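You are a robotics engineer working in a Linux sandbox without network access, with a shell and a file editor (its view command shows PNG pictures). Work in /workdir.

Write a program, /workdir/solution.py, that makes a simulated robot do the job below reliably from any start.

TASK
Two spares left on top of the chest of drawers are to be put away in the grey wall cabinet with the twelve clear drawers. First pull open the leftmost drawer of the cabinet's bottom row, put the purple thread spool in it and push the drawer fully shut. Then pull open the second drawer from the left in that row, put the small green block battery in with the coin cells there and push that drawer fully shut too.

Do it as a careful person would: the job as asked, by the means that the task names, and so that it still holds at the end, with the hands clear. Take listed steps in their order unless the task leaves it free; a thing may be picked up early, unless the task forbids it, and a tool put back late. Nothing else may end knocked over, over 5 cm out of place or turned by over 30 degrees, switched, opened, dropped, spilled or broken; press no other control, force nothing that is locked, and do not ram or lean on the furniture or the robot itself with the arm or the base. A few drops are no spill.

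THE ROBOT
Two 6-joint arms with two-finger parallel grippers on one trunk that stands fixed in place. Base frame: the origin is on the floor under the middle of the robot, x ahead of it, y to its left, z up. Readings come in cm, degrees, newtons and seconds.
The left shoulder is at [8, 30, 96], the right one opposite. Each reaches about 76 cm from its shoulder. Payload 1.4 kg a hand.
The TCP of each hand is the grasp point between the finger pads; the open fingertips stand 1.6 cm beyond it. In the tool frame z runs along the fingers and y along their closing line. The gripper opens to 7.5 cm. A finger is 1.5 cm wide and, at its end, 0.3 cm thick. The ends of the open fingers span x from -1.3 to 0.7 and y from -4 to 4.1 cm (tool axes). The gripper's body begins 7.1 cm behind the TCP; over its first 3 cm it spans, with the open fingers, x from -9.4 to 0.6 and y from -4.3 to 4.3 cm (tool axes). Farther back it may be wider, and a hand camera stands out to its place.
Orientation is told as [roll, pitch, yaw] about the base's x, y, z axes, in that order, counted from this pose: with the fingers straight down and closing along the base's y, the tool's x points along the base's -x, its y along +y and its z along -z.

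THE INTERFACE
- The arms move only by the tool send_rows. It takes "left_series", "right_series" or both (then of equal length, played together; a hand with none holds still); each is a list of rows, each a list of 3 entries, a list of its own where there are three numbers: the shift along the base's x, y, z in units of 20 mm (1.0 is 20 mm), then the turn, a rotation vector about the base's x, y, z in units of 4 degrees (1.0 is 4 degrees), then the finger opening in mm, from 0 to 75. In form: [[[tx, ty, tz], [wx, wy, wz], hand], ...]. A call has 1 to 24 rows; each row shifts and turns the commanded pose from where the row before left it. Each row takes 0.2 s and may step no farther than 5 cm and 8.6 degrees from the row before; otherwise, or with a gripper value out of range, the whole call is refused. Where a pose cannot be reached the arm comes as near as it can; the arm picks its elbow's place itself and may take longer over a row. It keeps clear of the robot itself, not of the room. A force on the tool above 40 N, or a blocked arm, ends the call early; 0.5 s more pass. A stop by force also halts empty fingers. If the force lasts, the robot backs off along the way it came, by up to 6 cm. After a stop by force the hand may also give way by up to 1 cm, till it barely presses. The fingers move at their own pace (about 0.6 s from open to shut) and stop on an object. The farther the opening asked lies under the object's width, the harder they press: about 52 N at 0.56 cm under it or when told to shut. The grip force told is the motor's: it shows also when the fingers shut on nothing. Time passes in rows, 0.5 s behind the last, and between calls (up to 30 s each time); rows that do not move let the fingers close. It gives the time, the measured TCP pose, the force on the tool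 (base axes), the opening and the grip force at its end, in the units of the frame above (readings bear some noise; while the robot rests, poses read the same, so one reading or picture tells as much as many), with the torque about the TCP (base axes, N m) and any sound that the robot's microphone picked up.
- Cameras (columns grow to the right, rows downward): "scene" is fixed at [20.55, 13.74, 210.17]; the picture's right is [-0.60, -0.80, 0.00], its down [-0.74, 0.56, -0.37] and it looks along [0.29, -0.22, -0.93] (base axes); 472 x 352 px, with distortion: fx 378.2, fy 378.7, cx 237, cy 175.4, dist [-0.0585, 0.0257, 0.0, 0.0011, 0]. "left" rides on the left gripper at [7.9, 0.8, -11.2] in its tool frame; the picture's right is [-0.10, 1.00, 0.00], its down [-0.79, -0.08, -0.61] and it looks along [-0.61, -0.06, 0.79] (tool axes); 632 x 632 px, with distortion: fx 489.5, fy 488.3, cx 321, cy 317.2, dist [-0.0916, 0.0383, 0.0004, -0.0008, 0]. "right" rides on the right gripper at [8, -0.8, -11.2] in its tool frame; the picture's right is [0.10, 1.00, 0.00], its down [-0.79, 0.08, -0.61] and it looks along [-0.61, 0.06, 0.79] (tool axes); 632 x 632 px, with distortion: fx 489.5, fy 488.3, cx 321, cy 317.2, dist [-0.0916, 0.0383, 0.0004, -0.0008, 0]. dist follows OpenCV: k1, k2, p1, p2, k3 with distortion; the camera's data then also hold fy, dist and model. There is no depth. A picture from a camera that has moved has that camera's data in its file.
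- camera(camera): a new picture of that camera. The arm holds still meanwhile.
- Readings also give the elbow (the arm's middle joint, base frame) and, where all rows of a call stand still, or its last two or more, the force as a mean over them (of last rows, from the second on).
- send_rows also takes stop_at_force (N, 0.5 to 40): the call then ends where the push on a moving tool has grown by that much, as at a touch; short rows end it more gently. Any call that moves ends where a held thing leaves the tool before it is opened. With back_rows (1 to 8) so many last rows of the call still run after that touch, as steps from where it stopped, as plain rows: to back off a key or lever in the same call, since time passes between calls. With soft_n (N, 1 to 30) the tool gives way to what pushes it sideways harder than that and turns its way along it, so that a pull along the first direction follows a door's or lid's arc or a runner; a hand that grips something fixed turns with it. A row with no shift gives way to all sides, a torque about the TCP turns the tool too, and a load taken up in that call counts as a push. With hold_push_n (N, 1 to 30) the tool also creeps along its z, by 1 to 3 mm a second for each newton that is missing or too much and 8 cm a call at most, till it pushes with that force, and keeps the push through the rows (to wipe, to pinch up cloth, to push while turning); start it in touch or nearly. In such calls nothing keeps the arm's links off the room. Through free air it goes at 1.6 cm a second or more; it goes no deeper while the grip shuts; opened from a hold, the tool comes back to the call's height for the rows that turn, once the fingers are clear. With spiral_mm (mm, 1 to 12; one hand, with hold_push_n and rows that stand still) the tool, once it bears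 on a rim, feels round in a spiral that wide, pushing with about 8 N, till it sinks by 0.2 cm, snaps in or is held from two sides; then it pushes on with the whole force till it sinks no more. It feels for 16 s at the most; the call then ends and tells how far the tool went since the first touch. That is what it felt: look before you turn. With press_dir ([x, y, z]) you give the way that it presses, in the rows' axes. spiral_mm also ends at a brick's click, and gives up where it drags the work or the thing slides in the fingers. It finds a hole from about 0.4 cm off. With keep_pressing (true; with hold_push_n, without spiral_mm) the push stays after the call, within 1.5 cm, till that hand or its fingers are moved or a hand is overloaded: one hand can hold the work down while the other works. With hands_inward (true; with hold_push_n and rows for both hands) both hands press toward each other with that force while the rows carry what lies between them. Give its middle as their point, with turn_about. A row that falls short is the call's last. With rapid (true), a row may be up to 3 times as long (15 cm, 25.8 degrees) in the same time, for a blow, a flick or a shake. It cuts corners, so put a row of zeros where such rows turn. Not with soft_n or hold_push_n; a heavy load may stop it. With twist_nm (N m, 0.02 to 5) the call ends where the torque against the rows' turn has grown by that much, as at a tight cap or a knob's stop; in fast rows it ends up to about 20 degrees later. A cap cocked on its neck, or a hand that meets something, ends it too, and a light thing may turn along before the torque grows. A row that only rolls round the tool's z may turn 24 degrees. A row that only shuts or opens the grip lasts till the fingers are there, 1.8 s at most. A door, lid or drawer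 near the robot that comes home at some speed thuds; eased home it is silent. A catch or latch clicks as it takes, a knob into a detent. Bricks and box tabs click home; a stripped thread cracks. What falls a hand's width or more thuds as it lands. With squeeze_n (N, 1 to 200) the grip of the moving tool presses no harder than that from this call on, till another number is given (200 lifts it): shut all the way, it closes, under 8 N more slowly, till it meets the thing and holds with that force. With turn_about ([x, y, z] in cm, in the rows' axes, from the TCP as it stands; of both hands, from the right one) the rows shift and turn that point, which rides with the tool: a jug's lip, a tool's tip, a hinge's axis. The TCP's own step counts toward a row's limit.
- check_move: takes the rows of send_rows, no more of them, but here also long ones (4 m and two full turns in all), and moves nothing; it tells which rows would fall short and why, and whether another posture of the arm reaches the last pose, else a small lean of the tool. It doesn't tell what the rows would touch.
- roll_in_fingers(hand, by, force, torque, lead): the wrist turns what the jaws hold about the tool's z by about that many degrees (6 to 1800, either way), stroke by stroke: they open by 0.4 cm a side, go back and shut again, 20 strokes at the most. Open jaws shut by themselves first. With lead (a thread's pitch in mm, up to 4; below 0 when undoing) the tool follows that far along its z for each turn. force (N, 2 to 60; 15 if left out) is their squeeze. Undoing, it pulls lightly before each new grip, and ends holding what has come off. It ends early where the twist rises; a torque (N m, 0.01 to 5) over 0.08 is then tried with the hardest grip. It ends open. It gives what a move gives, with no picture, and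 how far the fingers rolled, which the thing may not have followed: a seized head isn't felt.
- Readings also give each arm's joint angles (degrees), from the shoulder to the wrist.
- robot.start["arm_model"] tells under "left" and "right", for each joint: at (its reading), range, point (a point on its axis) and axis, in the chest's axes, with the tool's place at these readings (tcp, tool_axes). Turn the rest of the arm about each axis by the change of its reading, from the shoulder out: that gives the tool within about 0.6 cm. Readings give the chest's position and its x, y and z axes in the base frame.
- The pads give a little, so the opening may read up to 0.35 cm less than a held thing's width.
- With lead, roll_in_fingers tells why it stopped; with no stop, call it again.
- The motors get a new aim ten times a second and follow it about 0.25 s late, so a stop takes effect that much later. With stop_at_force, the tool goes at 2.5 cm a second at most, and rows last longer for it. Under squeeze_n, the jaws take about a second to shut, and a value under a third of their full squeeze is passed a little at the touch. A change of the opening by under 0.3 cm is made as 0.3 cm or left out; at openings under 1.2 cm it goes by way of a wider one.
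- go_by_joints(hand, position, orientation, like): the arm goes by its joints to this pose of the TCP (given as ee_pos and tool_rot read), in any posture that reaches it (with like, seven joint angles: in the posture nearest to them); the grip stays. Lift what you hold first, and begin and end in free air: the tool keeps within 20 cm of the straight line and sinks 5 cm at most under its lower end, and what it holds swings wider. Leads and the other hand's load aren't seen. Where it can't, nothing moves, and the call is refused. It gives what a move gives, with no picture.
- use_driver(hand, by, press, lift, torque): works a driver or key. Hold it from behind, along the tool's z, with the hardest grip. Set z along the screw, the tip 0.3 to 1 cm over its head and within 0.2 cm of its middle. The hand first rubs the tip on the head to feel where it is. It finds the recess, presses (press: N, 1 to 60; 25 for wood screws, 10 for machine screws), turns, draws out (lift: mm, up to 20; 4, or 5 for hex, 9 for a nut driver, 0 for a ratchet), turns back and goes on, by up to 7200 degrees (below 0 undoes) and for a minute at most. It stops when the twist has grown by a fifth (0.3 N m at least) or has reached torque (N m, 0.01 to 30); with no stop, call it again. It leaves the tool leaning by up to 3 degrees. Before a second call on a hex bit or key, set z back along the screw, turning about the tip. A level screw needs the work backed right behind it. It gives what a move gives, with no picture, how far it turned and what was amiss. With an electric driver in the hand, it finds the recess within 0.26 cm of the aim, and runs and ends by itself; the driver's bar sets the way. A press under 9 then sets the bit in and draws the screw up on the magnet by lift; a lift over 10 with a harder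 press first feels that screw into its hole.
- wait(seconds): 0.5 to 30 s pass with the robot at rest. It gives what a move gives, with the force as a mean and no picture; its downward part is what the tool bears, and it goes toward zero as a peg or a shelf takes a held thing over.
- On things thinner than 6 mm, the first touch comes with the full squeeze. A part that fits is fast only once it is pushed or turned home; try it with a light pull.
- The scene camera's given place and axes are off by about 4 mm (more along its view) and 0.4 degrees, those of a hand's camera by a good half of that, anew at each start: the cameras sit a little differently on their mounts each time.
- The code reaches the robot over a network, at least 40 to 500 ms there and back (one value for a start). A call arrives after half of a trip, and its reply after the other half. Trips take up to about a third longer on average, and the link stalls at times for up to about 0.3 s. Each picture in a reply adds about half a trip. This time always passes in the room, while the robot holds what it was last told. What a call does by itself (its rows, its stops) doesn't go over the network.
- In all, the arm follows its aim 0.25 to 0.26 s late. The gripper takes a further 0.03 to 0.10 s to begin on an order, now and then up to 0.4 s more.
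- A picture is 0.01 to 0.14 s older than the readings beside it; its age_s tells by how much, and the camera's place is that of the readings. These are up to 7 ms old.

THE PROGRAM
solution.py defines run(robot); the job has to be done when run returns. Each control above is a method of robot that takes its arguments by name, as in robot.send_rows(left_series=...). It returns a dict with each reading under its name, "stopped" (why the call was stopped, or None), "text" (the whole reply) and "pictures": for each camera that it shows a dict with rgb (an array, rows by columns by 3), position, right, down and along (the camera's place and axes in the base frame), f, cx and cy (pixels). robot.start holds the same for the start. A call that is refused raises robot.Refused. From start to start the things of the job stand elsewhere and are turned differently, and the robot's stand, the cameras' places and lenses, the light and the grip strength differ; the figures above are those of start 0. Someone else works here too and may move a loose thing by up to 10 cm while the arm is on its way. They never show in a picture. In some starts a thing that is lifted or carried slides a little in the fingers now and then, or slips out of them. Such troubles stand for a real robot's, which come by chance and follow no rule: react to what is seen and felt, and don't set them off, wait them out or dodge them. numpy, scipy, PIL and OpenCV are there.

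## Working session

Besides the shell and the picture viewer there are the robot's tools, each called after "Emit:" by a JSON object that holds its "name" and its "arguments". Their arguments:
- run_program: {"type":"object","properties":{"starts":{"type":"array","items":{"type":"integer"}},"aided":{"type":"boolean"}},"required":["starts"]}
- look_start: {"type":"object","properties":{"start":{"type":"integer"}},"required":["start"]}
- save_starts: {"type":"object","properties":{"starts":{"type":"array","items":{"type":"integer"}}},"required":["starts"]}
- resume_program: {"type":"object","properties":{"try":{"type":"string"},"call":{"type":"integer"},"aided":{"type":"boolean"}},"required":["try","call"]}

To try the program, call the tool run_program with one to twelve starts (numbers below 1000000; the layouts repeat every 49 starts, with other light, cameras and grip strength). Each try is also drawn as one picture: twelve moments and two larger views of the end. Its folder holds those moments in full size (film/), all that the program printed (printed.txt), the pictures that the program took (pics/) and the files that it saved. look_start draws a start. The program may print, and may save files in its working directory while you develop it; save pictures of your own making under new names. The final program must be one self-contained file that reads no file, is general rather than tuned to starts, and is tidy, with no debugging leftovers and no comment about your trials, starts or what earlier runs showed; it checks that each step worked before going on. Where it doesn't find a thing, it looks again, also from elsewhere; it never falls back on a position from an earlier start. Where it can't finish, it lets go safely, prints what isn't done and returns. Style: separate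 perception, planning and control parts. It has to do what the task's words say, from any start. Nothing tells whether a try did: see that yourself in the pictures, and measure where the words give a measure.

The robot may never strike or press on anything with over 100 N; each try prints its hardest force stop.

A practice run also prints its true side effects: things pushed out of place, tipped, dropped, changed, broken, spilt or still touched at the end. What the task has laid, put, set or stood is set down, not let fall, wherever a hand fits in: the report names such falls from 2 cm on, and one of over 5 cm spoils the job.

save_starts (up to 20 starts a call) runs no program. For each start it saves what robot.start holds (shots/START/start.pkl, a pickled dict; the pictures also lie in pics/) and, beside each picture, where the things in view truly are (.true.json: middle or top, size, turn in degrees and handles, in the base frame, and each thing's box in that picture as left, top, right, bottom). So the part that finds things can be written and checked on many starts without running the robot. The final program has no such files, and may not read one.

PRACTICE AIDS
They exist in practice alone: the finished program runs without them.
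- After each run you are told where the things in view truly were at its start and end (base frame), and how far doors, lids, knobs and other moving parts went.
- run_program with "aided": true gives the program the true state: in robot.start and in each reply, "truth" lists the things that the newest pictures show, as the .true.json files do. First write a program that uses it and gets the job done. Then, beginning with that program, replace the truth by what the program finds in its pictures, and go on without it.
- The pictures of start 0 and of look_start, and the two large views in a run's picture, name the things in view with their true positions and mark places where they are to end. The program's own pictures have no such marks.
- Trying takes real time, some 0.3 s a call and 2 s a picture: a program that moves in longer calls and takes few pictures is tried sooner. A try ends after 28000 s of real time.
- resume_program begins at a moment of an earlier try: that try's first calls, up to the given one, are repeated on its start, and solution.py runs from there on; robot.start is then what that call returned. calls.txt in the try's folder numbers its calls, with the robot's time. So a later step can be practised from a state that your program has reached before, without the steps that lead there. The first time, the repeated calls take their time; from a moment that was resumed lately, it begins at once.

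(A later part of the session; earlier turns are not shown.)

View /tmp/z.png

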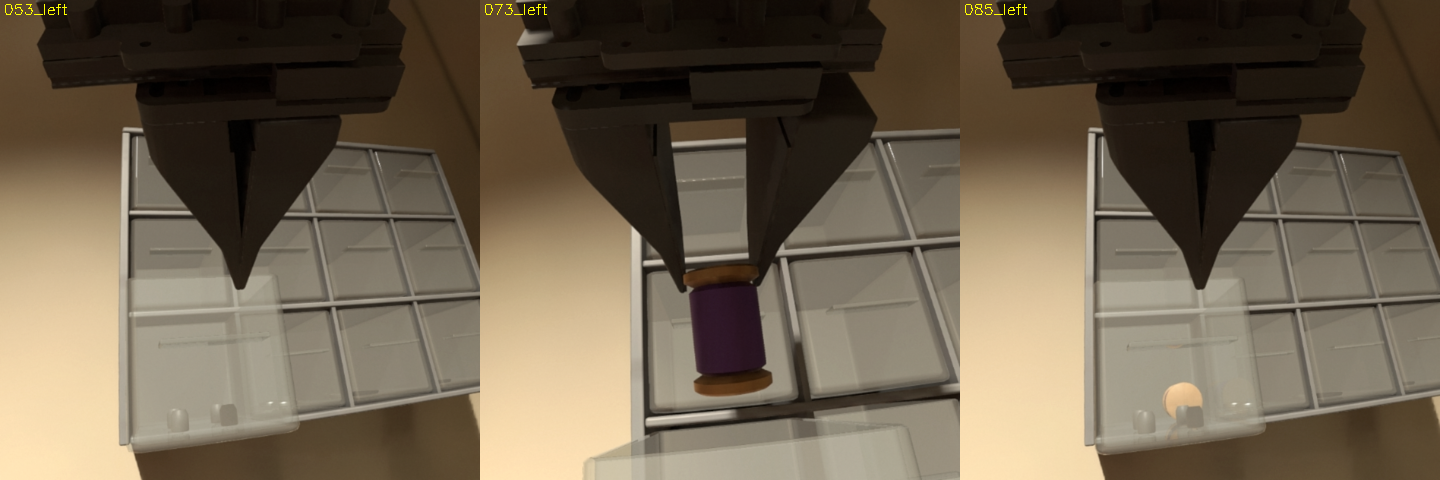

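Emit:
{"name": "run_program", "arguments": {"starts": [45,46,47,48,2047,2048]}}

```text
start 45: the program ran to its end; ended at 218 s after 136 calls; force stops 0; side effects: none; picture: runs/027_start45/film.png
truly, at the start (base frame, cm): bottom left parts cabinet drawer middle [72.3, 11.6, 117.0], slid to 0.0 (shut 0.0, open 12.5); thread spool middle [50.0, 7.5, 88.1], turned 80.0 degrees; bottom second parts cabinet drawer middle [72.3, 1.9, 117.0], slid to 0.0 (shut 0.0, open 12.5); block battery middle [37.7, 3.6, 88.4], turned -168.0 degrees; steel parts dish middle [51.1, -30.0, 88.1], turned -90.0 degrees; used battery box middle [43.1, -9.0, 90.0], turned -84.0 degrees; flux remover bottle middle [60.8, 22.0, 97.2], turned -70.0 degrees; flux remover bottle trigger middle [59.8, 24.9, 104.0], turned to -0.0 degrees (shut 0.0, open 20.0); top chest drawer middle [51.4, -3.0, 69.1], slid to 0.0 (shut 0.0, open 34.3); water bottle middle [65.8, 5.0, 96.6], turned -90.0 degrees; lid middle [65.8, 5.0, 107.0], turned -90.0 degrees; measuring jug middle [63.0, 67.0, 82.2], turned 30.0 degrees; bottom right parts cabinet drawer middle [72.3, -17.5, 117.0], slid to 0.0 (shut 0.0, open 12.5)
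truly, at the end (base frame, cm): bottom left parts cabinet drawer middle [72.3, 11.6, 117.0], slid to -0.0 (shut 0.0, open 12.5); thread spool middle [75.1, 11.5, 115.6], turned 90.0 degrees; bottom second parts cabinet drawer middle [72.3, 1.9, 117.0], slid to -0.0 (shut 0.0, open 12.5); block battery middle [71.5, 1.7, 115.6], turned -93.0 degrees; bottom second parts cabinet drawer inside top [72.5, 1.9, 114.2], turned -90.0 degrees; flux remover bottle trigger middle [59.8, 24.9, 104.0], turned to -0.0 degrees (shut 0.0, open 20.0); steel parts dish middle [51.1, -30.0, 88.1], turned -90.0 degrees; used battery box middle [43.1, -9.0, 90.0], turned -84.0 degrees; flux remover bottle middle [60.8, 22.0, 97.2], turned -70.0 degrees
truly, parts that move: bottom left parts cabinet drawer slides from 0 (shut) to 125 (open) mm: 0 at the start, 0 to 124.8 on the way, -0 at the end; bottom second parts cabinet drawer slides from 0 (shut) to 125 (open) mm: 0 at the start, 0 to 124.8 on the way, -0 at the end; flux remover bottle trigger turns from 0 (shut) to 20 (open) degrees: -0 at the start, -0 to -0 on the way, -0 at the end; top chest drawer slides from 0 (shut) to 343 (open) mm: 0 at the start, 0 to 0 on the way, 0 at the end; bottom right parts cabinet drawer slides from 0 (shut) to 125 (open) mm: 0 at the start, 0 to 0 on the way, 0 at the end; bottom third parts cabinet drawer slides from 0 (shut) to 125 (open) mm: 0 at the start, 0 to 0 on the way, 0 at the end; middle right parts cabinet drawer slides from 0 (shut) to 125 (open) mm: 0 at the start, 0 to 0 on the way, 0 at the end; middle left parts cabinet drawer slides from 0 (shut) to 125 (open) mm: 0 at the start, 0 to 0 on the way, 0 at the end

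start 46: the program ran to its end; ended at 260 s after 144 calls; force stops 0; side effects: none; picture: runs/027_start46/film.png
truly, at the start (base frame, cm): bottom left parts cabinet drawer middle [72.3, 1.6, 117.0], slid to 0.0 (shut 0.0, open 12.5); thread spool middle [37.7, 6.7, 88.1], turned 58.0 degrees; bottom second parts cabinet drawer middle [72.3, -8.1, 117.0], slid to 0.0 (shut 0.0, open 12.5); block battery middle [45.6, -4.0, 88.4], turned -94.0 degrees; steel parts dish middle [49.4, -40.0, 88.1], turned -90.0 degrees; used battery box middle [41.4, -19.0, 90.0], turned -84.0 degrees; flux remover bottle middle [60.8, 12.0, 97.2], turned -70.0 degrees; flux remover bottle trigger middle [59.8, 14.9, 104.0], turned to -0.0 degrees (shut 0.0, open 20.0); measuring jug middle [63.0, 57.0, 82.2], turned 30.0 degrees; top chest drawer middle [51.4, -13.0, 69.1], slid to 0.0 (shut 0.0, open 34.3); water bottle middle [65.8, -5.0, 96.6], turned -90.0 degrees
truly, at the end (base frame, cm): bottom left parts cabinet drawer middle [72.3, 1.6, 117.0], slid to 0.0 (shut 0.0, open 12.5); thread spool middle [75.7, 4.1, 115.6], turned -94.0 degrees; bottom second parts cabinet drawer middle [72.3, -8.1, 117.0], slid to 0.0 (shut 0.0, open 12.5); block battery middle [71.0, -8.5, 115.6], turned -86.0 degrees; used battery box middle [41.4, -19.0, 90.0], turned -84.0 degrees; steel parts dish middle [49.4, -40.0, 88.1], turned -90.0 degrees; flux remover bottle trigger middle [59.8, 14.9, 104.0], turned to -0.0 degrees (shut 0.0, open 20.0); flux remover bottle middle [60.8, 12.0, 97.2], turned -70.0 degrees
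truly, parts that move: bottom left parts cabinet drawer slides from 0 (shut) to 125 (open) mm: 0 at the start, 0 to 124.8 on the way, 0 at the end; bottom second parts cabinet drawer slides from 0 (shut) to 125 (open) mm: 0 at the start, 0 to 124.8 on the way, 0 at the end; flux remover bottle trigger turns from 0 (shut) to 20 (open) degrees: -0 at the start, -0 to -0 on the way, -0 at the end; top chest drawer slides from 0 (shut) to 343 (open) mm: 0 at the start, 0 to 0 on the way, 0 at the end; bottom right parts cabinet drawer slides from 0 (shut) to 125 (open) mm: 0 at the start, 0 to 0 on the way, 0 at the end; middle left parts cabinet drawer slides from 0 (shut) to 125 (open) mm: 0 at the start, 0 to 0 on the way, 0 at the end; middle second parts cabinet drawer slides from 0 (shut) to 125 (open) mm: 0 at the start, 0 to 0 on the way, 0 at the end; top left parts cabinet drawer slides from 0 (shut) to 125 (open) mm: 0 at the start, 0 to 0 on the way, 0 at the end

start 47: the program ran to its end; ended at 241 s after 135 calls; force stops 0; side effects: none; picture: runs/027_start47/film.png
truly, at the start (base frame, cm): bottom left parts cabinet drawer middle [67.3, 1.6, 117.0], slid to 0.0 (shut 0.0, open 12.5); thread spool middle [40.5, 4.1, 88.1], turned -124.0 degrees; bottom second parts cabinet drawer middle [67.3, -8.1, 117.0], slid to 0.0 (shut 0.0, open 12.5); block battery middle [42.7, -2.0, 88.4], turned 86.0 degrees; used battery box middle [40.8, -22.0, 90.0], turned -84.0 degrees; steel parts dish middle [48.8, -43.0, 88.1], turned -90.0 degrees; flux remover bottle middle [55.8, 12.0, 97.2], turned -70.0 degrees; flux remover bottle trigger middle [54.8, 14.9, 104.0], turned to -0.0 degrees (shut 0.0, open 20.0); top chest drawer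 middle [46.4, -13.0, 69.1], slid to 0.0 (shut 0.0, open 34.3); water bottle middle [60.8, -5.0, 96.6], turned -90.0 degrees; sensor cover middle [67.5, -27.6, 114.3], turned 0.0 degrees; measuring jug middle [58.0, 57.0, 82.2], turned 30.0 degrees; lid middle [60.8, -5.0, 107.0], turned -90.0 degrees; bottom right parts cabinet drawer middle [67.3, -27.5, 117.0], slid to 0.0 (shut 0.0, open 12.5); sensor cover middle [67.5, -17.9, 114.3], turned 0.0 degrees; bottom third parts cabinet drawer middle [67.3, -17.8, 117.0], slid to 0.0 (shut 0.0, open 12.5)
truly, at the end (base frame, cm): bottom left parts cabinet drawer middle [67.3, 1.6, 117.0], slid to -0.0 (shut 0.0, open 12.5); thread spool middle [69.9, 2.2, 115.6], turned -91.0 degrees; bottom left parts cabinet drawer inside top [67.5, 1.6, 114.2], turned -90.0 degrees; bottom second parts cabinet drawer middle [67.3, -8.1, 117.0], slid to -0.0 (shut 0.0, open 12.5); block battery middle [71.6, -8.8, 115.5], turned -85.0 degrees; bottom second parts cabinet drawer inside top [67.5, -8.1, 114.2], turned -90.0 degrees; used battery box middle [40.8, -22.0, 90.0], turned -84.0 degrees; flux remover bottle trigger middle [54.8, 14.9, 104.0], turned to -0.0 degrees (shut 0.0, open 20.0); steel parts dish middle [48.8, -43.0, 88.1], turned -90.0 degrees; flux remover bottle middle [55.8, 12.0, 97.2], turned -70.0 degrees; ultrasonic bath lid middle [14.8, 61.0, 85.1], turned to -0.0 degrees (shut 0.0, open 105.0); sensor cover middle [67.5, -27.6, 114.3], turned 0.0 degrees; bottom right parts cabinet drawer middle [67.3, -27.5, 117.0], slid to 0.0 (shut 0.0, open 12.5); sensor cover middle [67.5, -17.9, 114.3], turned 0.0 degrees; lid middle [60.8, -5.0, 107.0], turned -90.0 degrees; ultrasonic bath middle [13.0, 61.0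, 79.8], turned -90.0 degrees
truly, parts that move: bottom left parts cabinet drawer slides from 0 (shut) to 125 (open) mm: 0 at the start, 0 to 124.8 on the way, -0 at the end; bottom second parts cabinet drawer slides from 0 (shut) to 125 (open) mm: 0 at the start, 0 to 124.8 on the way, -0 at the end; flux remover bottle trigger turns from 0 (shut) to 20 (open) degrees: -0 at the start, -0 to -0 on the way, -0 at the end; top chest drawer slides from 0 (shut) to 343 (open) mm: 0 at the start, 0 to 0 on the way, 0 at the end; bottom right parts cabinet drawer slides from 0 (shut) to 125 (open) mm: 0 at the start, 0 to 0 on the way, 0 at the end; bottom third parts cabinet drawer slides from 0 (shut) to 125 (open) mm: 0 at the start, 0 to 0 on the way, 0 at the end; middle right parts cabinet drawer slides from 0 (shut) to 125 (open) mm: 0 at the start, 0 to 0 on the way, 0 at the end; middle third parts cabinet drawer slides from 0 (shut) to 125 (open) mm: 0 at the start, 0 to 0 on the way, 0 at the end

start 48: the program ran to its end; ended at 285 s after 156 calls; force stops 0; side effects: none; picture: runs/027_start48/film.png
truly, at the start (base frame, cm): bottom left parts cabinet drawer middle [72.3, -3.4, 117.0], slid to 0.0 (shut 0.0, open 12.5); thread spool middle [40.5, -10.5, 88.1], turned 7.0 degrees; bottom second parts cabinet drawer middle [72.3, -13.1, 117.0], slid to 0.0 (shut 0.0, open 12.5); block battery middle [36.8, -5.5, 88.4], turned -104.0 degrees; used battery box middle [41.3, -24.0, 90.0], turned -84.0 degrees; steel parts dish middle [49.3, -45.0, 88.1], turned -90.0 degrees; top chest drawer middle [51.4, -18.0, 69.1], slid to 0.0 (shut 0.0, open 34.3); water bottle middle [65.8, -10.0, 96.6], turned -90.0 degrees; measuring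 jug middle [63.0, 52.0, 82.2], turned 30.0 degrees; lid middle [65.8, -10.0, 107.0], turned -90.0 degrees; flux remover bottle trigger middle [59.8, 9.9, 104.0], turned to -0.0 degrees (shut 0.0, open 20.0); flux remover bottle middle [60.8, 7.0, 97.2], turned -70.0 degrees; ultrasonic bath cord middle [33.7, 60.0, 76.6]; ultrasonic bath lid middle [19.8, 56.0, 85.1], turned to -0.0 degrees (shut 0.0, open 105.0); sensor cover middle [72.5, -32.6, 114.3], turned 0.0 degrees; ultrasonic bath middle [18.0, 56.0, 79.8], turned -90.0 degrees
truly, at the end (base frame, cm): bottom left parts cabinet drawer middle [72.3, -3.4, 117.0], slid to -0.0 (shut 0.0, open 12.5); thread spool middle [72.7, -3.4, 115.6], turned 91.0 degrees; bottom left parts cabinet drawer inside top [72.5, -3.4, 114.2], turned -90.0 degrees; bottom second parts cabinet drawer middle [72.3, -13.1, 117.0], slid to -0.0 (shut 0.0, open 12.5); block battery middle [73.8, -15.0, 115.5], turned 38.0 degrees; bottom second parts cabinet drawer inside top [72.5, -13.1, 114.2], turned -90.0 degrees; used battery box middle [41.3, -24.0, 90.0], turned -84.0 degrees; steel parts dish middle [49.3, -45.0, 88.1], turned -90.0 degrees; ultrasonic bath lid middle [19.8, 56.0, 85.1], turned to -0.0 degrees (shut 0.0, open 105.0); flux remover bottle trigger middle [59.8, 9.9, 104.0], turned to -0.0 degrees (shut 0.0, open 20.0); ultrasonic bath middle [18.0, 56.0, 79.8], turned -90.0 degrees; ultrasonic bath cord middle [33.7, 60.0, 76.6]
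truly, parts that move: bottom left parts cabinet drawer slides from 0 (shut) to 125 (open) mm: 0 at the start, 0 to 124.8 on the way, -0 at the end; bottom second parts cabinet drawer slides from 0 (shut) to 125 (open) mm: 0 at the start, 0 to 124.8 on the way, -0 at the end; top chest drawer slides from 0 (shut) to 343 (open) mm: 0 at the start, 0 to 0 on the way, 0 at the end; flux remover bottle trigger turns from 0 (shut) to 20 (open) degrees: -0 at the start, -0 to -0 on the way, -0 at the end; ultrasonic bath lid turns from 0 (shut) to 105 (open) degrees: -0 at the start, -0 to -0 on the way, -0 at the end; bottom right parts cabinet drawer slides from 0 (shut) to 125 (open) mm: 0 at the start, 0 to 0 on the way, 0 at the end; bottom third parts cabinet drawer slides from 0 (shut) to 125 (open) mm: 0 at the start, 0 to 0 on the way, 0 at the end; middle right parts cabinet drawer slides from 0 (shut) to 125 (open) mm: 0 at the start, 0 to 0 on the way, 0 at the end

start 2047: the program ran to its end; ended at 291 s after 163 calls; force stops 0; side effects: none; picture: runs/027_start2047/film.png
truly, at the start (base frame, cm): bottom left parts cabinet drawer middle [72.3, 1.6, 117.0], slid to 0.0 (shut 0.0, open 12.5); thread spool middle [37.0, 13.1, 88.1], turned -1.0 degrees; bottom second parts cabinet drawer middle [72.3, -8.1, 117.0], slid to 0.0 (shut 0.0, open 12.5); block battery middle [38.7, -6.3, 88.4], turned 117.0 degrees; steel parts dish middle [48.5, -40.0, 88.1], turned -90.0 degrees; used battery box middle [40.5, -19.0, 90.0], turned -84.0 degrees; flux remover bottle middle [60.8, 12.0, 97.2], turned -70.0 degrees; flux remover bottle trigger middle [59.8, 14.9, 104.0], turned to -0.0 degrees (shut 0.0, open 20.0); measuring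 jug middle [63.0, 57.0, 82.2], turned 30.0 degrees; top chest drawer middle [51.4, -13.0, 69.1], slid to 0.0 (shut 0.0, open 34.3); water bottle middle [65.8, -5.0, 96.6], turned -90.0 degrees
truly, at the end (base frame, cm): bottom left parts cabinet drawer middle [72.3, 1.6, 117.0], slid to 0.02 (shut 0.0, open 12.5); bottom left parts cabinet drawer inside top [72.4, 1.6, 114.2], turned -90.0 degrees; bottom second parts cabinet drawer middle [72.3, -8.1, 117.0], slid to -0.0 (shut 0.0, open 12.5); block battery middle [75.6, -5.5, 115.5], turned -8.0 degrees; bottom second parts cabinet drawer inside top [72.5, -8.1, 114.2], turned -90.0 degrees; used battery box middle [40.5, -19.0, 90.0], turned -84.0 degrees; steel parts dish middle [48.5, -40.0, 88.1], turned -90.0 degrees; flux remover bottle trigger middle [59.8, 14.9, 104.0], turned to -0.0 degrees (shut 0.0, open 20.0); flux remover bottle middle [60.8, 12.0, 97.2], turned -70.0 degrees
truly, parts that move: bottom left parts cabinet drawer slides from 0 (shut) to 125 (open) mm: 0 at the start, 0 to 124.8 on the way, 0.2 at the end; bottom second parts cabinet drawer slides from 0 (shut) to 125 (open) mm: 0 at the start, 0 to 124.8 on the way, -0 at the end; flux remover bottle trigger turns from 0 (shut) to 20 (open) degrees: -0 at the start, -0 to -0 on the way, -0 at the end; top chest drawer slides from 0 (shut) to 343 (open) mm: 0 at the start, 0 to 0 on the way, 0 at the end; bottom right parts cabinet drawer slides from 0 (shut) to 125 (open) mm: 0 at the start, 0 to 0 on the way, 0 at the end; middle left parts cabinet drawer slides from 0 (shut) to 125 (open) mm: 0 at the start, 0 to 0 on the way, 0 at the end; bottom third parts cabinet drawer slides from 0 (shut) to 125 (open) mm: 0 at the start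, 0 to 0 on the way, 0 at the end; middle second parts cabinet drawer slides from 0 (shut) to 125 (open) mm: 0 at the start, 0 to 0 on the way, 0 at the end

start 2048: the program ran to its end; ended at 242 s after 132 calls; force stops 0; side effects: none; picture: runs/027_start2048/film.png
truly, at the start (base frame, cm): bottom left parts cabinet drawer middle [72.3, 1.6, 117.0], slid to 0.0 (shut 0.0, open 12.5); thread spool middle [41.6, 14.6, 88.1], turned 176.0 degrees; bottom second parts cabinet drawer middle [72.3, -8.1, 117.0], slid to 0.0 (shut 0.0, open 12.5); block battery middle [44.5, -0.5, 88.4], turned -179.0 degrees; used battery box middle [45.8, -20.7, 90.0], turned -84.0 degrees; steel parts dish middle [53.8, -41.7, 88.1], turned -90.0 degrees; socket block switch middle [44.5, 55.5, 78.8], slid to 0.0 (shut 0.0, open 1.2); flux remover bottle middle [60.8, 12.0, 97.2], turned -70.0 degrees; top chest drawer middle [51.4, -13.0, 69.1], slid to 0.0 (shut 0.0, open 34.3); measuring jug middle [63.0, 57.0, 82.2], turned 30.0 degrees; water bottle middle [65.8, -5.0, 96.6], turned -90.0 degrees
truly, at the end (base frame, cm): bottom left parts cabinet drawer middle [72.3, 1.6, 117.0], slid to -0.0 (shut 0.0, open 12.5); thread spool middle [75.0, -0.8, 115.6], turned -91.0 degrees; bottom left parts cabinet drawer inside top [72.5, 1.6, 114.2], turned -90.0 degrees; bottom second parts cabinet drawer middle [72.3, -8.1, 117.0], slid to 0.0 (shut 0.0, open 12.5); block battery middle [73.0, -9.0, 116.0], turned 26.0 degrees; used battery box middle [45.8, -20.7, 90.0], turned -84.0 degrees; steel parts dish middle [53.8, -41.7, 88.1], turned -90.0 degrees; flux remover bottle middle [60.8, 12.0, 97.2], turned -70.0 degrees; socket block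 switch middle [44.5, 55.5, 78.8], slid to 0.0 (shut 0.0, open 1.2)
truly, parts that move: bottom left parts cabinet drawer slides from 0 (shut) to 125 (open) mm: 0 at the start, 0 to 124.8 on the way, -0 at the end; bottom second parts cabinet drawer slides from 0 (shut) to 125 (open) mm: 0 at the start, 0 to 124.8 on the way, 0 at the end; socket block switch slides from 0 (shut) to 12 (open) mm: 0 at the start, 0 to 0 on the way, 0 at the end; top chest drawer slides from 0 (shut) to 343 (open) mm: 0 at the start, 0 to 0 on the way, 0 at the end; flux remover bottle trigger turns from 0 (shut) to 20 (open) degrees: -0 at the start, -0 to -0 on the way, -0 at the end; middle left parts cabinet drawer slides from 0 (shut) to 125 (open) mm: 0 at the start, 0 to 0 on the way, 0 at the end; middle second parts cabinet drawer slides from 0 (shut) to 125 (open) mm: 0 at the start, 0 to 0 on the way, 0 at the end; bottom third parts cabinet drawer slides from 0 (shut) to 125 (open) mm: 0 at the start, 0 to 0 on the way, 0 at the end
```

```bash
cd /workdir; cat runs/027*/printed.txt; head -5 runs/027_start48/calls.txt; grep -hiE "stop|slip|thud|left the|refus" runs/026*/calls.txt runs/027*/calls.txt | head; for s in 48 2047; do ls runs/027_start$s/pics/*.png | sed 's/.*\///;s/.png//;s/_left/l/;s/_right/r/' | tr '\n' ' '; echo; done
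cat > dev/sheet.py <<'E'
# contact sheet of a try's hand pictures: python dev/sheet.py out.png run first last
import sys,glob,os,cv2,numpy as np
ims=[]
for f in sorted(glob.glob(f'/workdir/runs/{sys.argv[2]}/pics/*.png')):
    n=os.path.basename(f)[:-4]
    if int(sys.argv[3])<=int(n[:3])<=int(sys.argv[4]):
        im=cv2.imread(f)[::-1,::-1]; im=cv2.resize(np.clip(im*(90/im.mean()),0,255).astype(np.uint8),(190,190),interpolation=cv2.INTER_AREA); cv2.putText(im,n,(3,14),0,.45,(0,255,255),1); ims.append(im)
while len(ims)%8: ims.append(np.zeros_like(ims[0]))
cv2.imwrite(sys.argv[1],np.vstack([np.hstack(ims[i:i+8]) for i in range(0,len(ims),8)]))
E
python dev/sheet.py /tmp/z.png 027_start2047 50 200; python dev/sheet.py /tmp/z2.png 027_start48 50 200
```

```text
1 2.7 s send_rows
2 5.5 s send_rows
3 8.1 s send_rows
4 8.4 s camera
5 12.9 s send_rows
000l 000r 000_scene 005l 012r 016l 019l 021l 024l 028r 030r 033r 035r 038r 040r 052r 054r 056r 059r 061r 065r 069r 073r 074r 076r 077r 086r 087r 090r 095r 098r 101r 114r 115r 117r 119r 122r 127r 132r 136r 141r 143r 145r 151r 155r 157r 161r 164r 165r 168r 169r 177r 178r 180r 186r 
000l 000r 000_scene 005l 012r 016l 019l 021l 024l 028r 030r 033r 035r 039l 042l 054l 055l 057l 060l 062l 068l 073l 078l 082l 086l 087l 089l 090l 099l 100l 102l 107l 112r 114r 125r 126r 129r 132l 135l 138l 141l 144l 151r 153r 155r 161r 165r 168r 173r 174r 176r 177r 185r 186r 188r 194r 
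```

View /tmp/z.png

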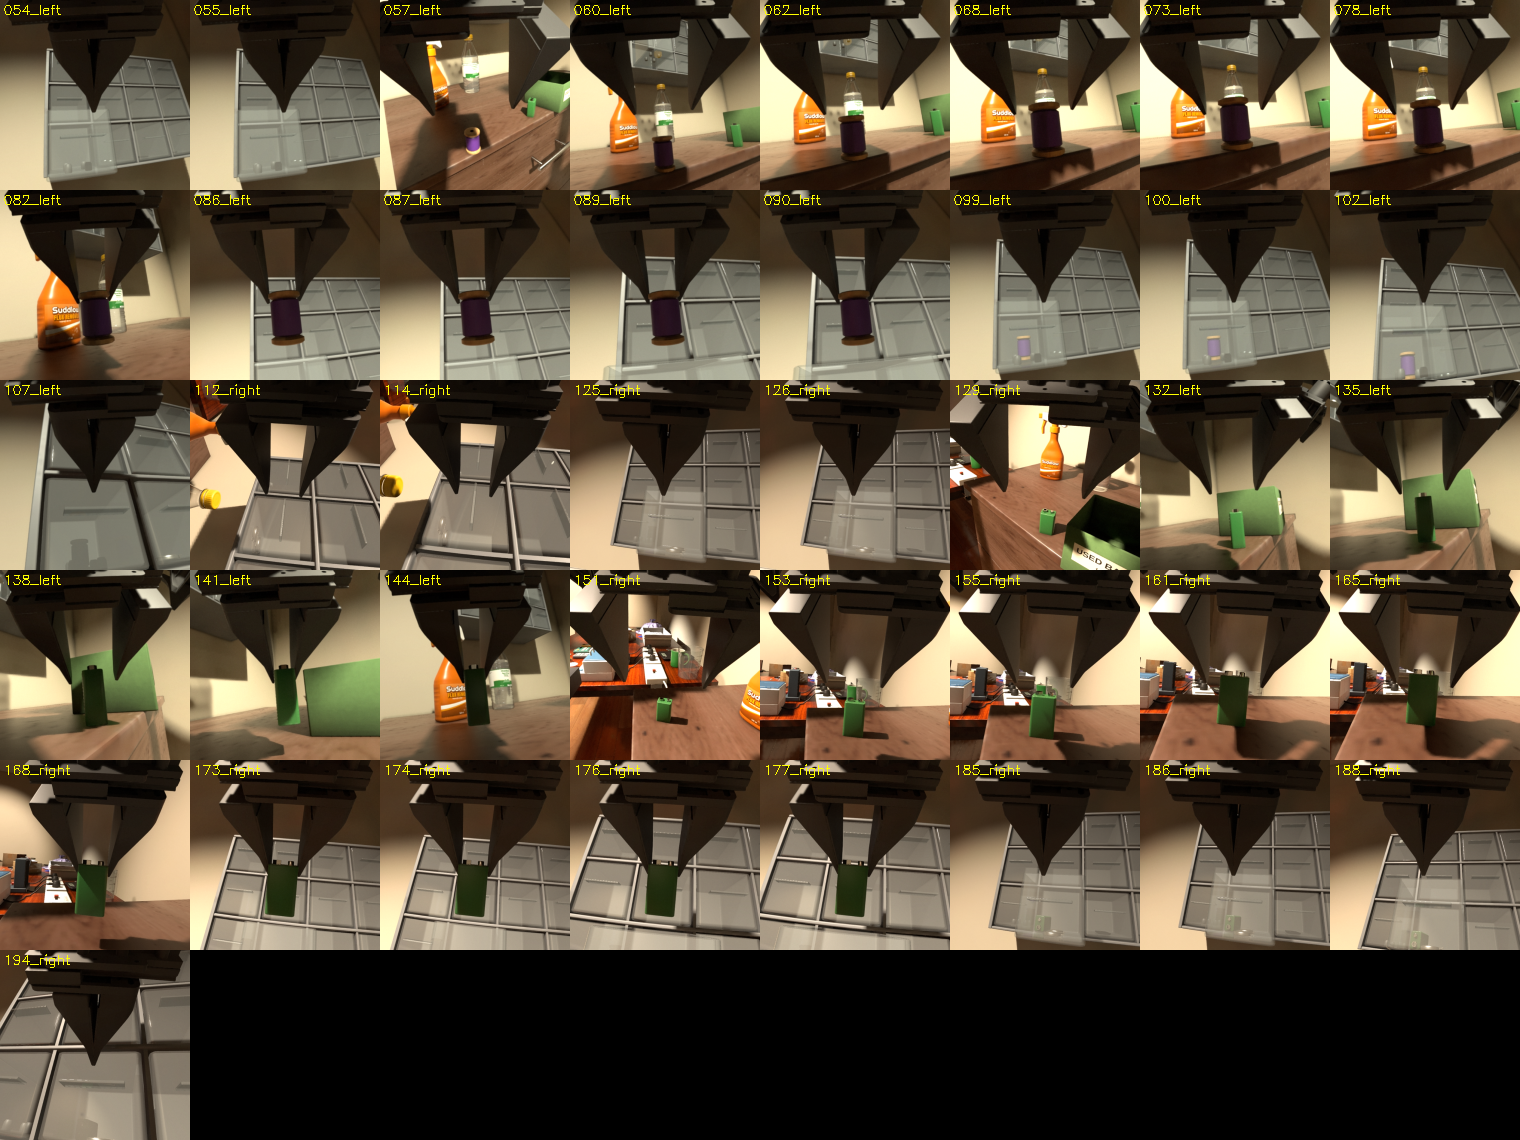

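View /tmp/z2.png

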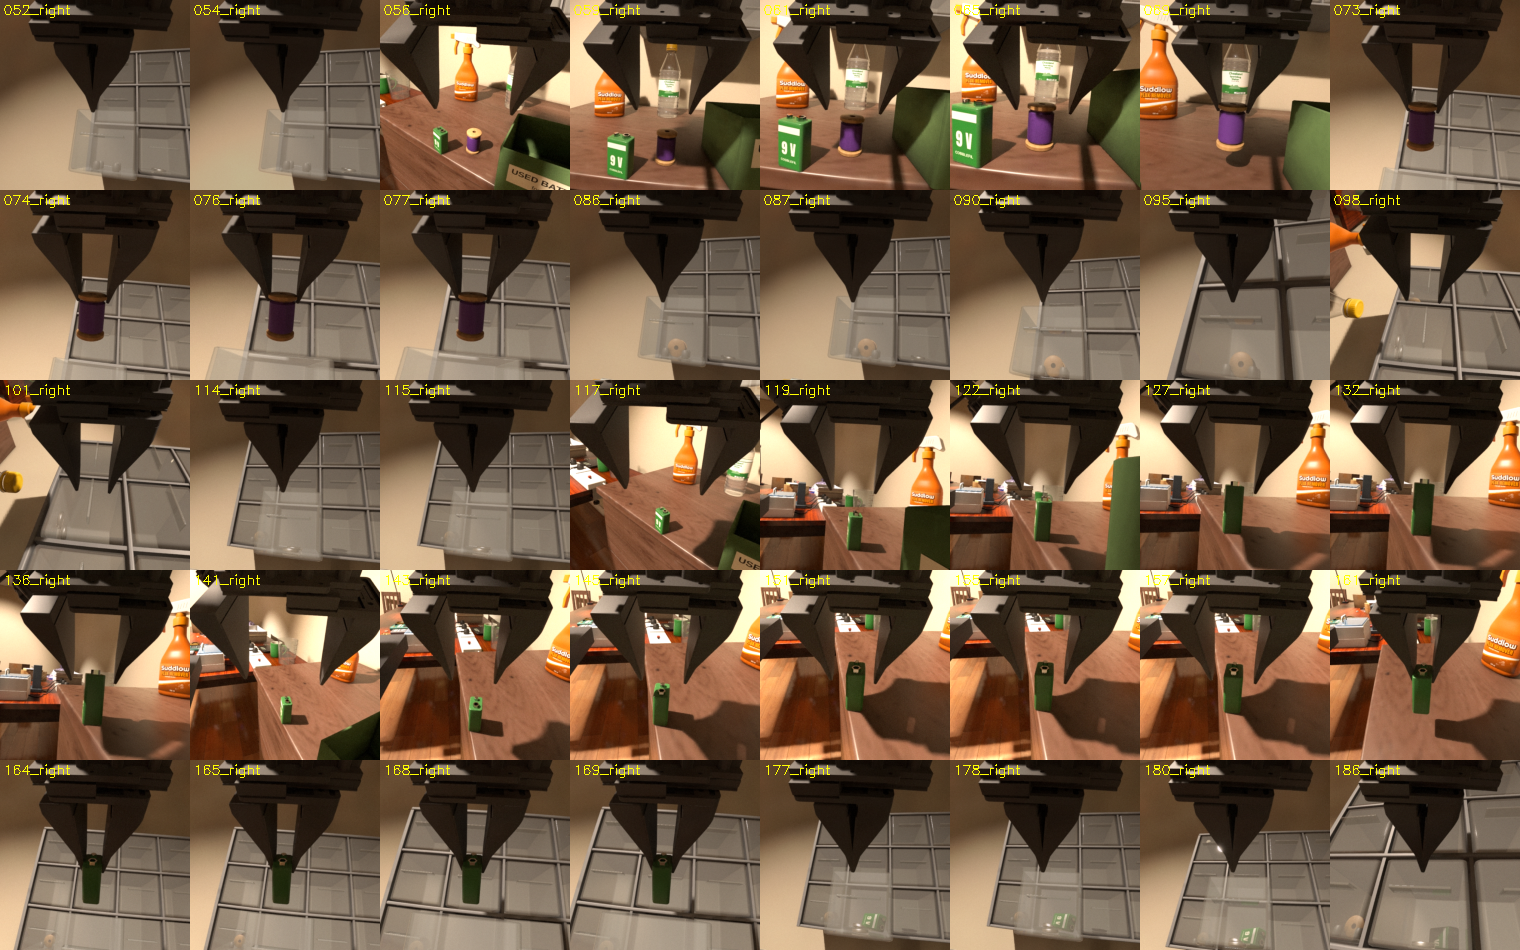

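Emit:
{"name": "run_program", "arguments": {"starts": [31007,52418,77120,104733,250061,618342]}}

```text
start 31007: the program ran to its end; ended at 249 s after 136 calls; force stops 0; side effects: none; picture: runs/028_start31007/film.png
truly, at the start (base frame, cm): bottom left parts cabinet drawer middle [72.3, 1.6, 117.0], slid to 0.0 (shut 0.0, open 12.5); thread spool middle [41.6, 14.6, 88.1], turned 176.0 degrees; bottom second parts cabinet drawer middle [72.3, -8.1, 117.0], slid to 0.0 (shut 0.0, open 12.5); block battery middle [44.5, -0.5, 88.4], turned -179.0 degrees; used battery box middle [45.8, -20.7, 90.0], turned -84.0 degrees; steel parts dish middle [53.8, -41.7, 88.1], turned -90.0 degrees; flux remover bottle middle [60.8, 12.0, 97.2], turned -70.0 degrees; flux remover bottle trigger middle [59.8, 14.9, 104.0], turned to -0.0 degrees (shut 0.0, open 20.0); top chest drawer middle [51.4, -13.0, 69.1], slid to 0.0 (shut 0.0, open 34.3); measuring jug middle [63.0, 57.0, 82.2], turned 30.0 degrees; water bottle middle [65.8, -5.0, 96.6], turned -90.0 degrees
truly, at the end (base frame, cm): bottom left parts cabinet drawer middle [72.3, 1.6, 117.0], slid to -0.0 (shut 0.0, open 12.5); thread spool middle [75.9, 1.5, 116.3], turned -170.0 degrees; bottom left parts cabinet drawer inside top [72.5, 1.6, 114.2], turned -90.0 degrees; bottom second parts cabinet drawer middle [72.3, -8.1, 117.0], slid to 0.0 (shut 0.0, open 12.5); block battery middle [74.0, -8.7, 116.0], turned -65.0 degrees; used battery box middle [45.8, -20.7, 90.0], turned -84.0 degrees; steel parts dish middle [53.8, -41.7, 88.1], turned -90.0 degrees; flux remover bottle trigger middle [59.8, 14.9, 104.0], turned to -0.0 degrees (shut 0.0, open 20.0); flux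 remover bottle middle [60.8, 12.0, 97.2], turned -70.0 degrees
truly, parts that move: bottom left parts cabinet drawer slides from 0 (shut) to 125 (open) mm: 0 at the start, 0 to 124.8 on the way, -0 at the end; bottom second parts cabinet drawer slides from 0 (shut) to 125 (open) mm: 0 at the start, 0 to 124.8 on the way, 0 at the end; flux remover bottle trigger turns from 0 (shut) to 20 (open) degrees: -0 at the start, -0 to -0 on the way, -0 at the end; top chest drawer slides from 0 (shut) to 343 (open) mm: 0 at the start, 0 to 0 on the way, 0 at the end; middle left parts cabinet drawer slides from 0 (shut) to 125 (open) mm: 0 at the start, 0 to 0 on the way, 0 at the end; bottom third parts cabinet drawer slides from 0 (shut) to 125 (open) mm: 0 at the start, 0 to 0 on the way, 0 at the end; middle second parts cabinet drawer slides from 0 (shut) to 125 (open) mm: 0 at the start, 0 to 0 on the way, 0 at the end; middle third parts cabinet drawer slides from 0 (shut) to 125 (open) mm: 0 at the start, 0 to 0 on the way, 0 at the end

start 52418: the program ran to its end; ended at 234 s after 139 calls; force stops 0; side effects: none; picture: runs/028_start52418/film.png
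truly, at the start (base frame, cm): bottom left parts cabinet drawer middle [72.3, 1.6, 117.0], slid to 0.0 (shut 0.0, open 12.5); thread spool middle [51.0, 6.6, 88.1], turned 61.0 degrees; bottom second parts cabinet drawer middle [72.3, -8.1, 117.0], slid to 0.0 (shut 0.0, open 12.5); block battery middle [37.1, -6.2, 88.4], turned -93.0 degrees; used battery box middle [48.7, -19.0, 90.0], turned -84.0 degrees; steel parts dish middle [56.7, -40.0, 88.1], turned -90.0 degrees; flux remover bottle middle [60.8, 12.0, 97.2], turned -70.0 degrees; flux remover bottle trigger middle [59.8, 14.9, 104.0], turned to -0.0 degrees (shut 0.0, open 20.0); top chest drawer middle [51.4, -13.0, 69.1], slid to 0.0 (shut 0.0, open 34.3); measuring jug middle [63.0, 57.0, 82.2], turned 30.0 degrees; water bottle middle [65.8, -5.0, 96.6], turned -90.0 degrees
truly, at the end (base frame, cm): bottom left parts cabinet drawer middle [72.3, 1.6, 117.0], slid to -0.0 (shut 0.0, open 12.5); thread spool middle [71.2, 0.7, 115.6], turned 70.0 degrees; bottom second parts cabinet drawer middle [72.3, -8.1, 117.0], slid to 0.0 (shut 0.0, open 12.5); block battery middle [76.1, -9.0, 115.4], turned -132.0 degrees; used battery box middle [48.7, -19.0, 90.0], turned -84.0 degrees; flux remover bottle trigger middle [59.8, 14.9, 104.0], turned to -0.0 degrees (shut 0.0, open 20.0); steel parts dish middle [56.7, -40.0, 88.1], turned -90.0 degrees; flux remover bottle middle [60.8, 12.0, 97.2], turned -70.0 degrees
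truly, parts that move: bottom left parts cabinet drawer slides from 0 (shut) to 125 (open) mm: 0 at the start, 0 to 124.8 on the way, -0 at the end; bottom second parts cabinet drawer slides from 0 (shut) to 125 (open) mm: 0 at the start, 0 to 124.8 on the way, 0 at the end; flux remover bottle trigger turns from 0 (shut) to 20 (open) degrees: -0 at the start, -0 to -0 on the way, -0 at the end; top chest drawer slides from 0 (shut) to 343 (open) mm: 0 at the start, 0 to 0 on the way, 0 at the end; middle left parts cabinet drawer slides from 0 (shut) to 125 (open) mm: 0 at the start, 0 to 0 on the way, 0 at the end; middle second parts cabinet drawer slides from 0 (shut) to 125 (open) mm: 0 at the start, 0 to 0 on the way, 0 at the end; bottom third parts cabinet drawer slides from 0 (shut) to 125 (open) mm: 0 at the start, 0 to 0 on the way, 0 at the end; middle third parts cabinet drawer slides from 0 (shut) to 125 (open) mm: 0 at the start, 0 to 0 on the way, 0 at the end

start 77120: the program ran to its end; ended at 262 s after 141 calls; force stops 0; side effects: none; picture: runs/028_start77120/film.png
truly, at the start (base frame, cm): bottom left parts cabinet drawer middle [72.3, 11.6, 117.0], slid to 0.0 (shut 0.0, open 12.5); thread spool middle [56.1, 8.3, 88.1], turned -153.0 degrees; bottom second parts cabinet drawer middle [72.3, 1.9, 117.0], slid to 0.0 (shut 0.0, open 12.5); block battery middle [37.2, 9.0, 88.4], turned 63.0 degrees; steel parts dish middle [53.8, -32.5, 88.1], turned -90.0 degrees; used battery box middle [45.8, -11.5, 90.0], turned -84.0 degrees; flux remover bottle middle [60.8, 22.0, 97.2], turned -70.0 degrees; flux remover bottle trigger middle [59.8, 24.9, 104.0], turned to -0.0 degrees (shut 0.0, open 20.0); top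 chest drawer middle [51.4, -3.0, 69.1], slid to 0.0 (shut 0.0, open 34.3); water bottle middle [65.8, 5.0, 96.6], turned -90.0 degrees; lid middle [65.8, 5.0, 107.0], turned -90.0 degrees; bottom right parts cabinet drawer middle [72.3, -17.5, 117.0], slid to 0.0 (shut 0.0, open 12.5)
truly, at the end (base frame, cm): bottom left parts cabinet drawer middle [72.3, 11.6, 117.0], slid to -0.0 (shut 0.0, open 12.5); thread spool middle [75.8, 11.1, 115.6], turned -92.0 degrees; bottom second parts cabinet drawer middle [72.3, 1.9, 117.0], slid to -0.0 (shut 0.0, open 12.5); block battery middle [77.1, 0.8, 115.0], turned 95.0 degrees; flux remover bottle trigger middle [59.8, 24.9, 104.0], turned to -0.0 degrees (shut 0.0, open 20.0); used battery box middle [45.8, -11.5, 90.0], turned -84.0 degrees; steel parts dish middle [53.8, -32.5, 88.1], turned -90.0 degrees; flux remover bottle middle [60.8, 22.0, 97.2], turned -70.0 degrees
truly, parts that move: bottom left parts cabinet drawer slides from 0 (shut) to 125 (open) mm: 0 at the start, 0 to 124.8 on the way, -0 at the end; bottom second parts cabinet drawer slides from 0 (shut) to 125 (open) mm: 0 at the start, 0 to 124.8 on the way, -0 at the end; flux remover bottle trigger turns from 0 (shut) to 20 (open) degrees: -0 at the start, -0 to -0 on the way, -0 at the end; top chest drawer slides from 0 (shut) to 343 (open) mm: 0 at the start, 0 to 0 on the way, 0 at the end; bottom right parts cabinet drawer slides from 0 (shut) to 125 (open) mm: 0 at the start, 0 to 0 on the way, 0 at the end; bottom third parts cabinet drawer slides from 0 (shut) to 125 (open) mm: 0 at the start, 0 to 0 on the way, 0 at the end; middle right parts cabinet drawer slides from 0 (shut) to 125 (open) mm: 0 at the start, 0 to 0 on the way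, 0 at the end; middle left parts cabinet drawer slides from 0 (shut) to 125 (open) mm: 0 at the start, 0 to 0 on the way, 0 at the end

start 104733: the program ran to its end; ended at 244 s after 134 calls; force stops 0; side effects: none; picture: runs/028_start104733/film.png
truly, at the start (base frame, cm): bottom left parts cabinet drawer middle [72.3, 1.6, 117.0], slid to 0.0 (shut 0.0, open 12.5); thread spool middle [45.7, 23.2, 88.1], turned -137.0 degrees; bottom second parts cabinet drawer middle [72.3, -8.1, 117.0], slid to 0.0 (shut 0.0, open 12.5); block battery middle [44.7, -1.2, 88.4], turned -86.0 degrees; used battery box middle [48.8, -19.0, 90.0], turned -84.0 degrees; steel parts dish middle [56.8, -40.0, 88.1], turned -90.0 degrees; flux remover bottle middle [60.8, 12.0, 97.2], turned -70.0 degrees; flux remover bottle trigger middle [59.8, 14.9, 104.0], turned to -0.0 degrees (shut 0.0, open 20.0); top chest drawer middle [51.4, -13.0, 69.1], slid to 0.0 (shut 0.0, open 34.3); measuring jug middle [63.0, 57.0, 82.2], turned 30.0 degrees; ultrasonic bath lid middle [19.8, 61.0, 85.1], turned to -0.0 degrees (shut 0.0, open 105.0); ultrasonic bath cord middle [33.7, 65.0, 76.6]; ultrasonic bath middle [18.0, 61.0, 79.8], turned -90.0 degrees; water bottle middle [65.8, -5.0, 96.6], turned -90.0 degrees
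truly, at the end (base frame, cm): bottom left parts cabinet drawer middle [72.3, 1.6, 117.0], slid to -0.0 (shut 0.0, open 12.5); thread spool middle [75.4, 1.5, 116.3], turned -136.0 degrees; bottom left parts cabinet drawer inside top [72.5, 1.6, 114.2], turned -90.0 degrees; bottom second parts cabinet drawer middle [72.3, -8.1, 117.0], slid to -0.0 (shut 0.0, open 12.5); block battery middle [71.8, -8.8, 115.6], turned 48.0 degrees; used battery box middle [48.8, -19.0, 90.0], turned -84.0 degrees; flux remover bottle trigger middle [59.8, 14.9, 104.0], turned to -0.0 degrees (shut 0.0, open 20.0); steel parts dish middle [56.8, -40.0, 88.1], turned -90.0 degrees; ultrasonic bath lid middle [19.8, 61.0, 85.1], turned to -0.0 degrees (shut 0.0, open 105.0); flux remover bottle middle [60.8, 12.0, 97.2], turned -70.0 degrees; ultrasonic bath middle [18.0, 61.0, 79.8], turned -90.0 degrees
truly, parts that move: bottom left parts cabinet drawer slides from 0 (shut) to 125 (open) mm: 0 at the start, 0 to 124.8 on the way, -0 at the end; bottom second parts cabinet drawer slides from 0 (shut) to 125 (open) mm: 0 at the start, 0 to 124.8 on the way, -0 at the end; flux remover bottle trigger turns from 0 (shut) to 20 (open) degrees: -0 at the start, -0 to -0 on the way, -0 at the end; top chest drawer slides from 0 (shut) to 343 (open) mm: 0 at the start, 0 to 0 on the way, 0 at the end; ultrasonic bath lid turns from 0 (shut) to 105 (open) degrees: -0 at the start, -0 to -0 on the way, -0 at the end; middle left parts cabinet drawer slides from 0 (shut) to 125 (open) mm: 0 at the start, 0 to 0 on the way, 0 at the end; middle second parts cabinet drawer slides from 0 (shut) to 125 (open) mm: 0 at the start, 0 to 0 on the way, 0 at the end; top left parts cabinet drawer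 slides from 0 (shut) to 125 (open) mm: 0 at the start, 0 to 0 on the way, 0 at the end

start 250061: the program ran to its end; ended at 341 s after 187 calls; force stops 0; side effects: none; picture: runs/028_start250061/film.png
truly, at the start (base frame, cm): bottom left parts cabinet drawer middle [67.3, -3.4, 117.0], slid to 0.0 (shut 0.0, open 12.5); thread spool middle [44.4, 12.4, 88.1], turned -78.0 degrees; bottom second parts cabinet drawer middle [67.3, -13.1, 117.0], slid to 0.0 (shut 0.0, open 12.5); block battery middle [38.9, -9.8, 88.4], turned 15.0 degrees; used battery box middle [35.4, -24.0, 90.0], turned -84.0 degrees; steel parts dish middle [43.4, -45.0, 88.1], turned -90.0 degrees; top chest drawer middle [46.4, -18.0, 69.1], slid to 0.0 (shut 0.0, open 34.3); water bottle middle [60.8, -10.0, 96.6], turned -90.0 degrees; measuring jug middle [58.0, 52.0, 82.2], turned 30.0 degrees; flux remover bottle middle [55.8, 7.0, 97.2], turned -70.0 degrees; lid middle [60.8, -10.0, 107.0], turned -90.0 degrees; bottom right parts cabinet drawer middle [67.3, -32.5, 117.0], slid to 0.0 (shut 0.0, open 12.5); bottom third parts cabinet drawer middle [67.3, -22.8, 117.0], slid to 0.0 (shut 0.0, open 12.5); middle right parts cabinet drawer middle [67.3, -32.5, 126.7], slid to 0.0 (shut 0.0, open 12.5); middle third parts cabinet drawer middle [67.3, -22.8, 126.7], slid to 0.0 (shut 0.0, open 12.5)
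truly, at the end (base frame, cm): bottom left parts cabinet drawer middle [67.3, -3.4, 117.0], slid to -0.0 (shut 0.0, open 12.5); thread spool middle [71.7, -3.5, 115.6], turned -92.0 degrees; bottom second parts cabinet drawer middle [67.3, -13.1, 117.0], slid to -0.0 (shut 0.0, open 12.5); block battery middle [69.6, -11.4, 115.0], turned -76.0 degrees; used battery box middle [35.4, -24.0, 90.0], turned -84.0 degrees; steel parts dish middle [43.4, -45.0, 88.1], turned -90.0 degrees; lid middle [60.8, -10.0, 107.0], turned -90.0 degrees; bottom right parts cabinet drawer middle [67.3, -32.5, 117.0], slid to 0.0 (shut 0.0, open 12.5); flux remover bottle middle [55.8, 7.0, 97.2], turned -70.0 degrees; sensor cover middle [67.5, -22.9, 114.3], turned 0.0 degrees; bottom third parts cabinet drawer middle [67.3, -22.8, 117.0], slid to 0.0 (shut 0.0, open 12.5); new coin cell middle [64.9, -13.4, 114.4], turned -90.0 degrees; water bottle middle [60.8, -10.0, 96.6], turned -90.0 degrees; middle right parts cabinet drawer middle [67.3, -32.5, 126.7], slid to 0.0 (shut 0.0, open 12.5)
truly, parts that move: bottom left parts cabinet drawer slides from 0 (shut) to 125 (open) mm: 0 at the start, 0 to 124.8 on the way, -0 at the end; bottom second parts cabinet drawer slides from 0 (shut) to 125 (open) mm: 0 at the start, 0 to 124.8 on the way, -0 at the end; top chest drawer slides from 0 (shut) to 343 (open) mm: 0 at the start, 0 to 0 on the way, 0 at the end; bottom right parts cabinet drawer slides from 0 (shut) to 125 (open) mm: 0 at the start, 0 to 0 on the way, 0 at the end; bottom third parts cabinet drawer slides from 0 (shut) to 125 (open) mm: 0 at the start, 0 to 0 on the way, 0 at the end; middle right parts cabinet drawer slides from 0 (shut) to 125 (open) mm: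 0 at the start, 0 to 0 on the way, 0 at the end; middle third parts cabinet drawer slides from 0 (shut) to 125 (open) mm: 0 at the start, 0 to 0 on the way, 0 at the end; flux remover bottle trigger turns from 0 (shut) to 20 (open) degrees: -0 at the start, -0 to -0 on the way, -0 at the end

start 618342: the program ran to its end; ended at 235 s after 141 calls; force stops 0; side effects: none; picture: runs/028_start618342/film.png
truly, at the start (base frame, cm): bottom left parts cabinet drawer middle [72.3, 11.6, 117.0], slid to 0.0 (shut 0.0, open 12.5); thread spool middle [50.0, 8.9, 88.1], turned 11.0 degrees; bottom second parts cabinet drawer middle [72.3, 1.9, 117.0], slid to 0.0 (shut 0.0, open 12.5); block battery middle [39.6, 3.7, 88.4], turned 105.0 degrees; steel parts dish middle [50.3, -30.6, 88.1], turned -80.0 degrees; used battery box middle [42.1, -9.0, 90.0], turned -84.0 degrees; flux remover bottle middle [60.8, 22.0, 97.2], turned -70.0 degrees; flux remover bottle trigger middle [59.8, 24.9, 104.0], turned to -0.0 degrees (shut 0.0, open 20.0); top chest drawer middle [51.4, -3.0, 69.1], slid to 0.0 (shut 0.0, open 34.3); water bottle middle [65.8, 5.0, 96.6], turned -90.0 degrees; lid middle [65.8, 5.0, 107.0], turned -90.0 degrees
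truly, at the end (base frame, cm): bottom left parts cabinet drawer middle [72.3, 11.6, 117.0], slid to -0.0 (shut 0.0, open 12.5); thread spool middle [75.6, 10.9, 115.6], turned 89.0 degrees; bottom second parts cabinet drawer middle [72.3, 1.9, 117.0], slid to -0.0 (shut 0.0, open 12.5); block battery middle [77.1, 2.7, 115.0], turned -24.0 degrees; bottom second parts cabinet drawer inside top [72.5, 1.9, 114.2], turned -90.0 degrees; steel parts dish middle [50.3, -30.6, 88.1], turned -80.0 degrees; flux remover bottle trigger middle [59.8, 24.9, 104.0], turned to -0.0 degrees (shut 0.0, open 20.0); used battery box middle [42.1, -9.0, 90.0], turned -84.0 degrees; flux remover bottle middle [60.8, 22.0, 97.2], turned -70.0 degrees
truly, parts that move: bottom left parts cabinet drawer slides from 0 (shut) to 125 (open) mm: 0 at the start, 0 to 124.8 on the way, -0 at the end; bottom second parts cabinet drawer slides from 0 (shut) to 125 (open) mm: 0 at the start, 0 to 124.8 on the way, -0 at the end; flux remover bottle trigger turns from 0 (shut) to 20 (open) degrees: -0 at the start, -0 to -0 on the way, -0 at the end; top chest drawer slides from 0 (shut) to 343 (open) mm: 0 at the start, 0 to 0 on the way, 0 at the end; bottom right parts cabinet drawer slides from 0 (shut) to 125 (open) mm: 0 at the start, 0 to 0 on the way, 0 at the end; bottom third parts cabinet drawer slides from 0 (shut) to 125 (open) mm: 0 at the start, 0 to 0 on the way, 0 at the end; middle right parts cabinet drawer slides from 0 (shut) to 125 (open) mm: 0 at the start, 0 to 0 on the way, 0 at the end; middle left parts cabinet drawer slides from 0 (shut) to 125 (open) mm: 0 at the start, 0 to 0 on the way, 0 at the end
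```

```bash
cd /workdir; cat runs/028*/printed.txt; python dev/sheet.py /tmp/z.png 028_start250061 50 260; for d in runs/026* runs/027* runs/028*; do echo -n "$(basename $d) $(ls $d/pics/*.png | wc -l); "; done
```

```text
026_start40 50; 026_start41 49; 026_start42 47; 026_start43 47; 026_start44 50; 027_start2047 56; 027_start2048 47; 027_start45 48; 027_start46 51; 027_start47 49; 027_start48 55; 028_start104733 47; 028_start250061 65; 028_start31007 48; 028_start52418 48; 028_start618342 50; 028_start77120 49; 
```

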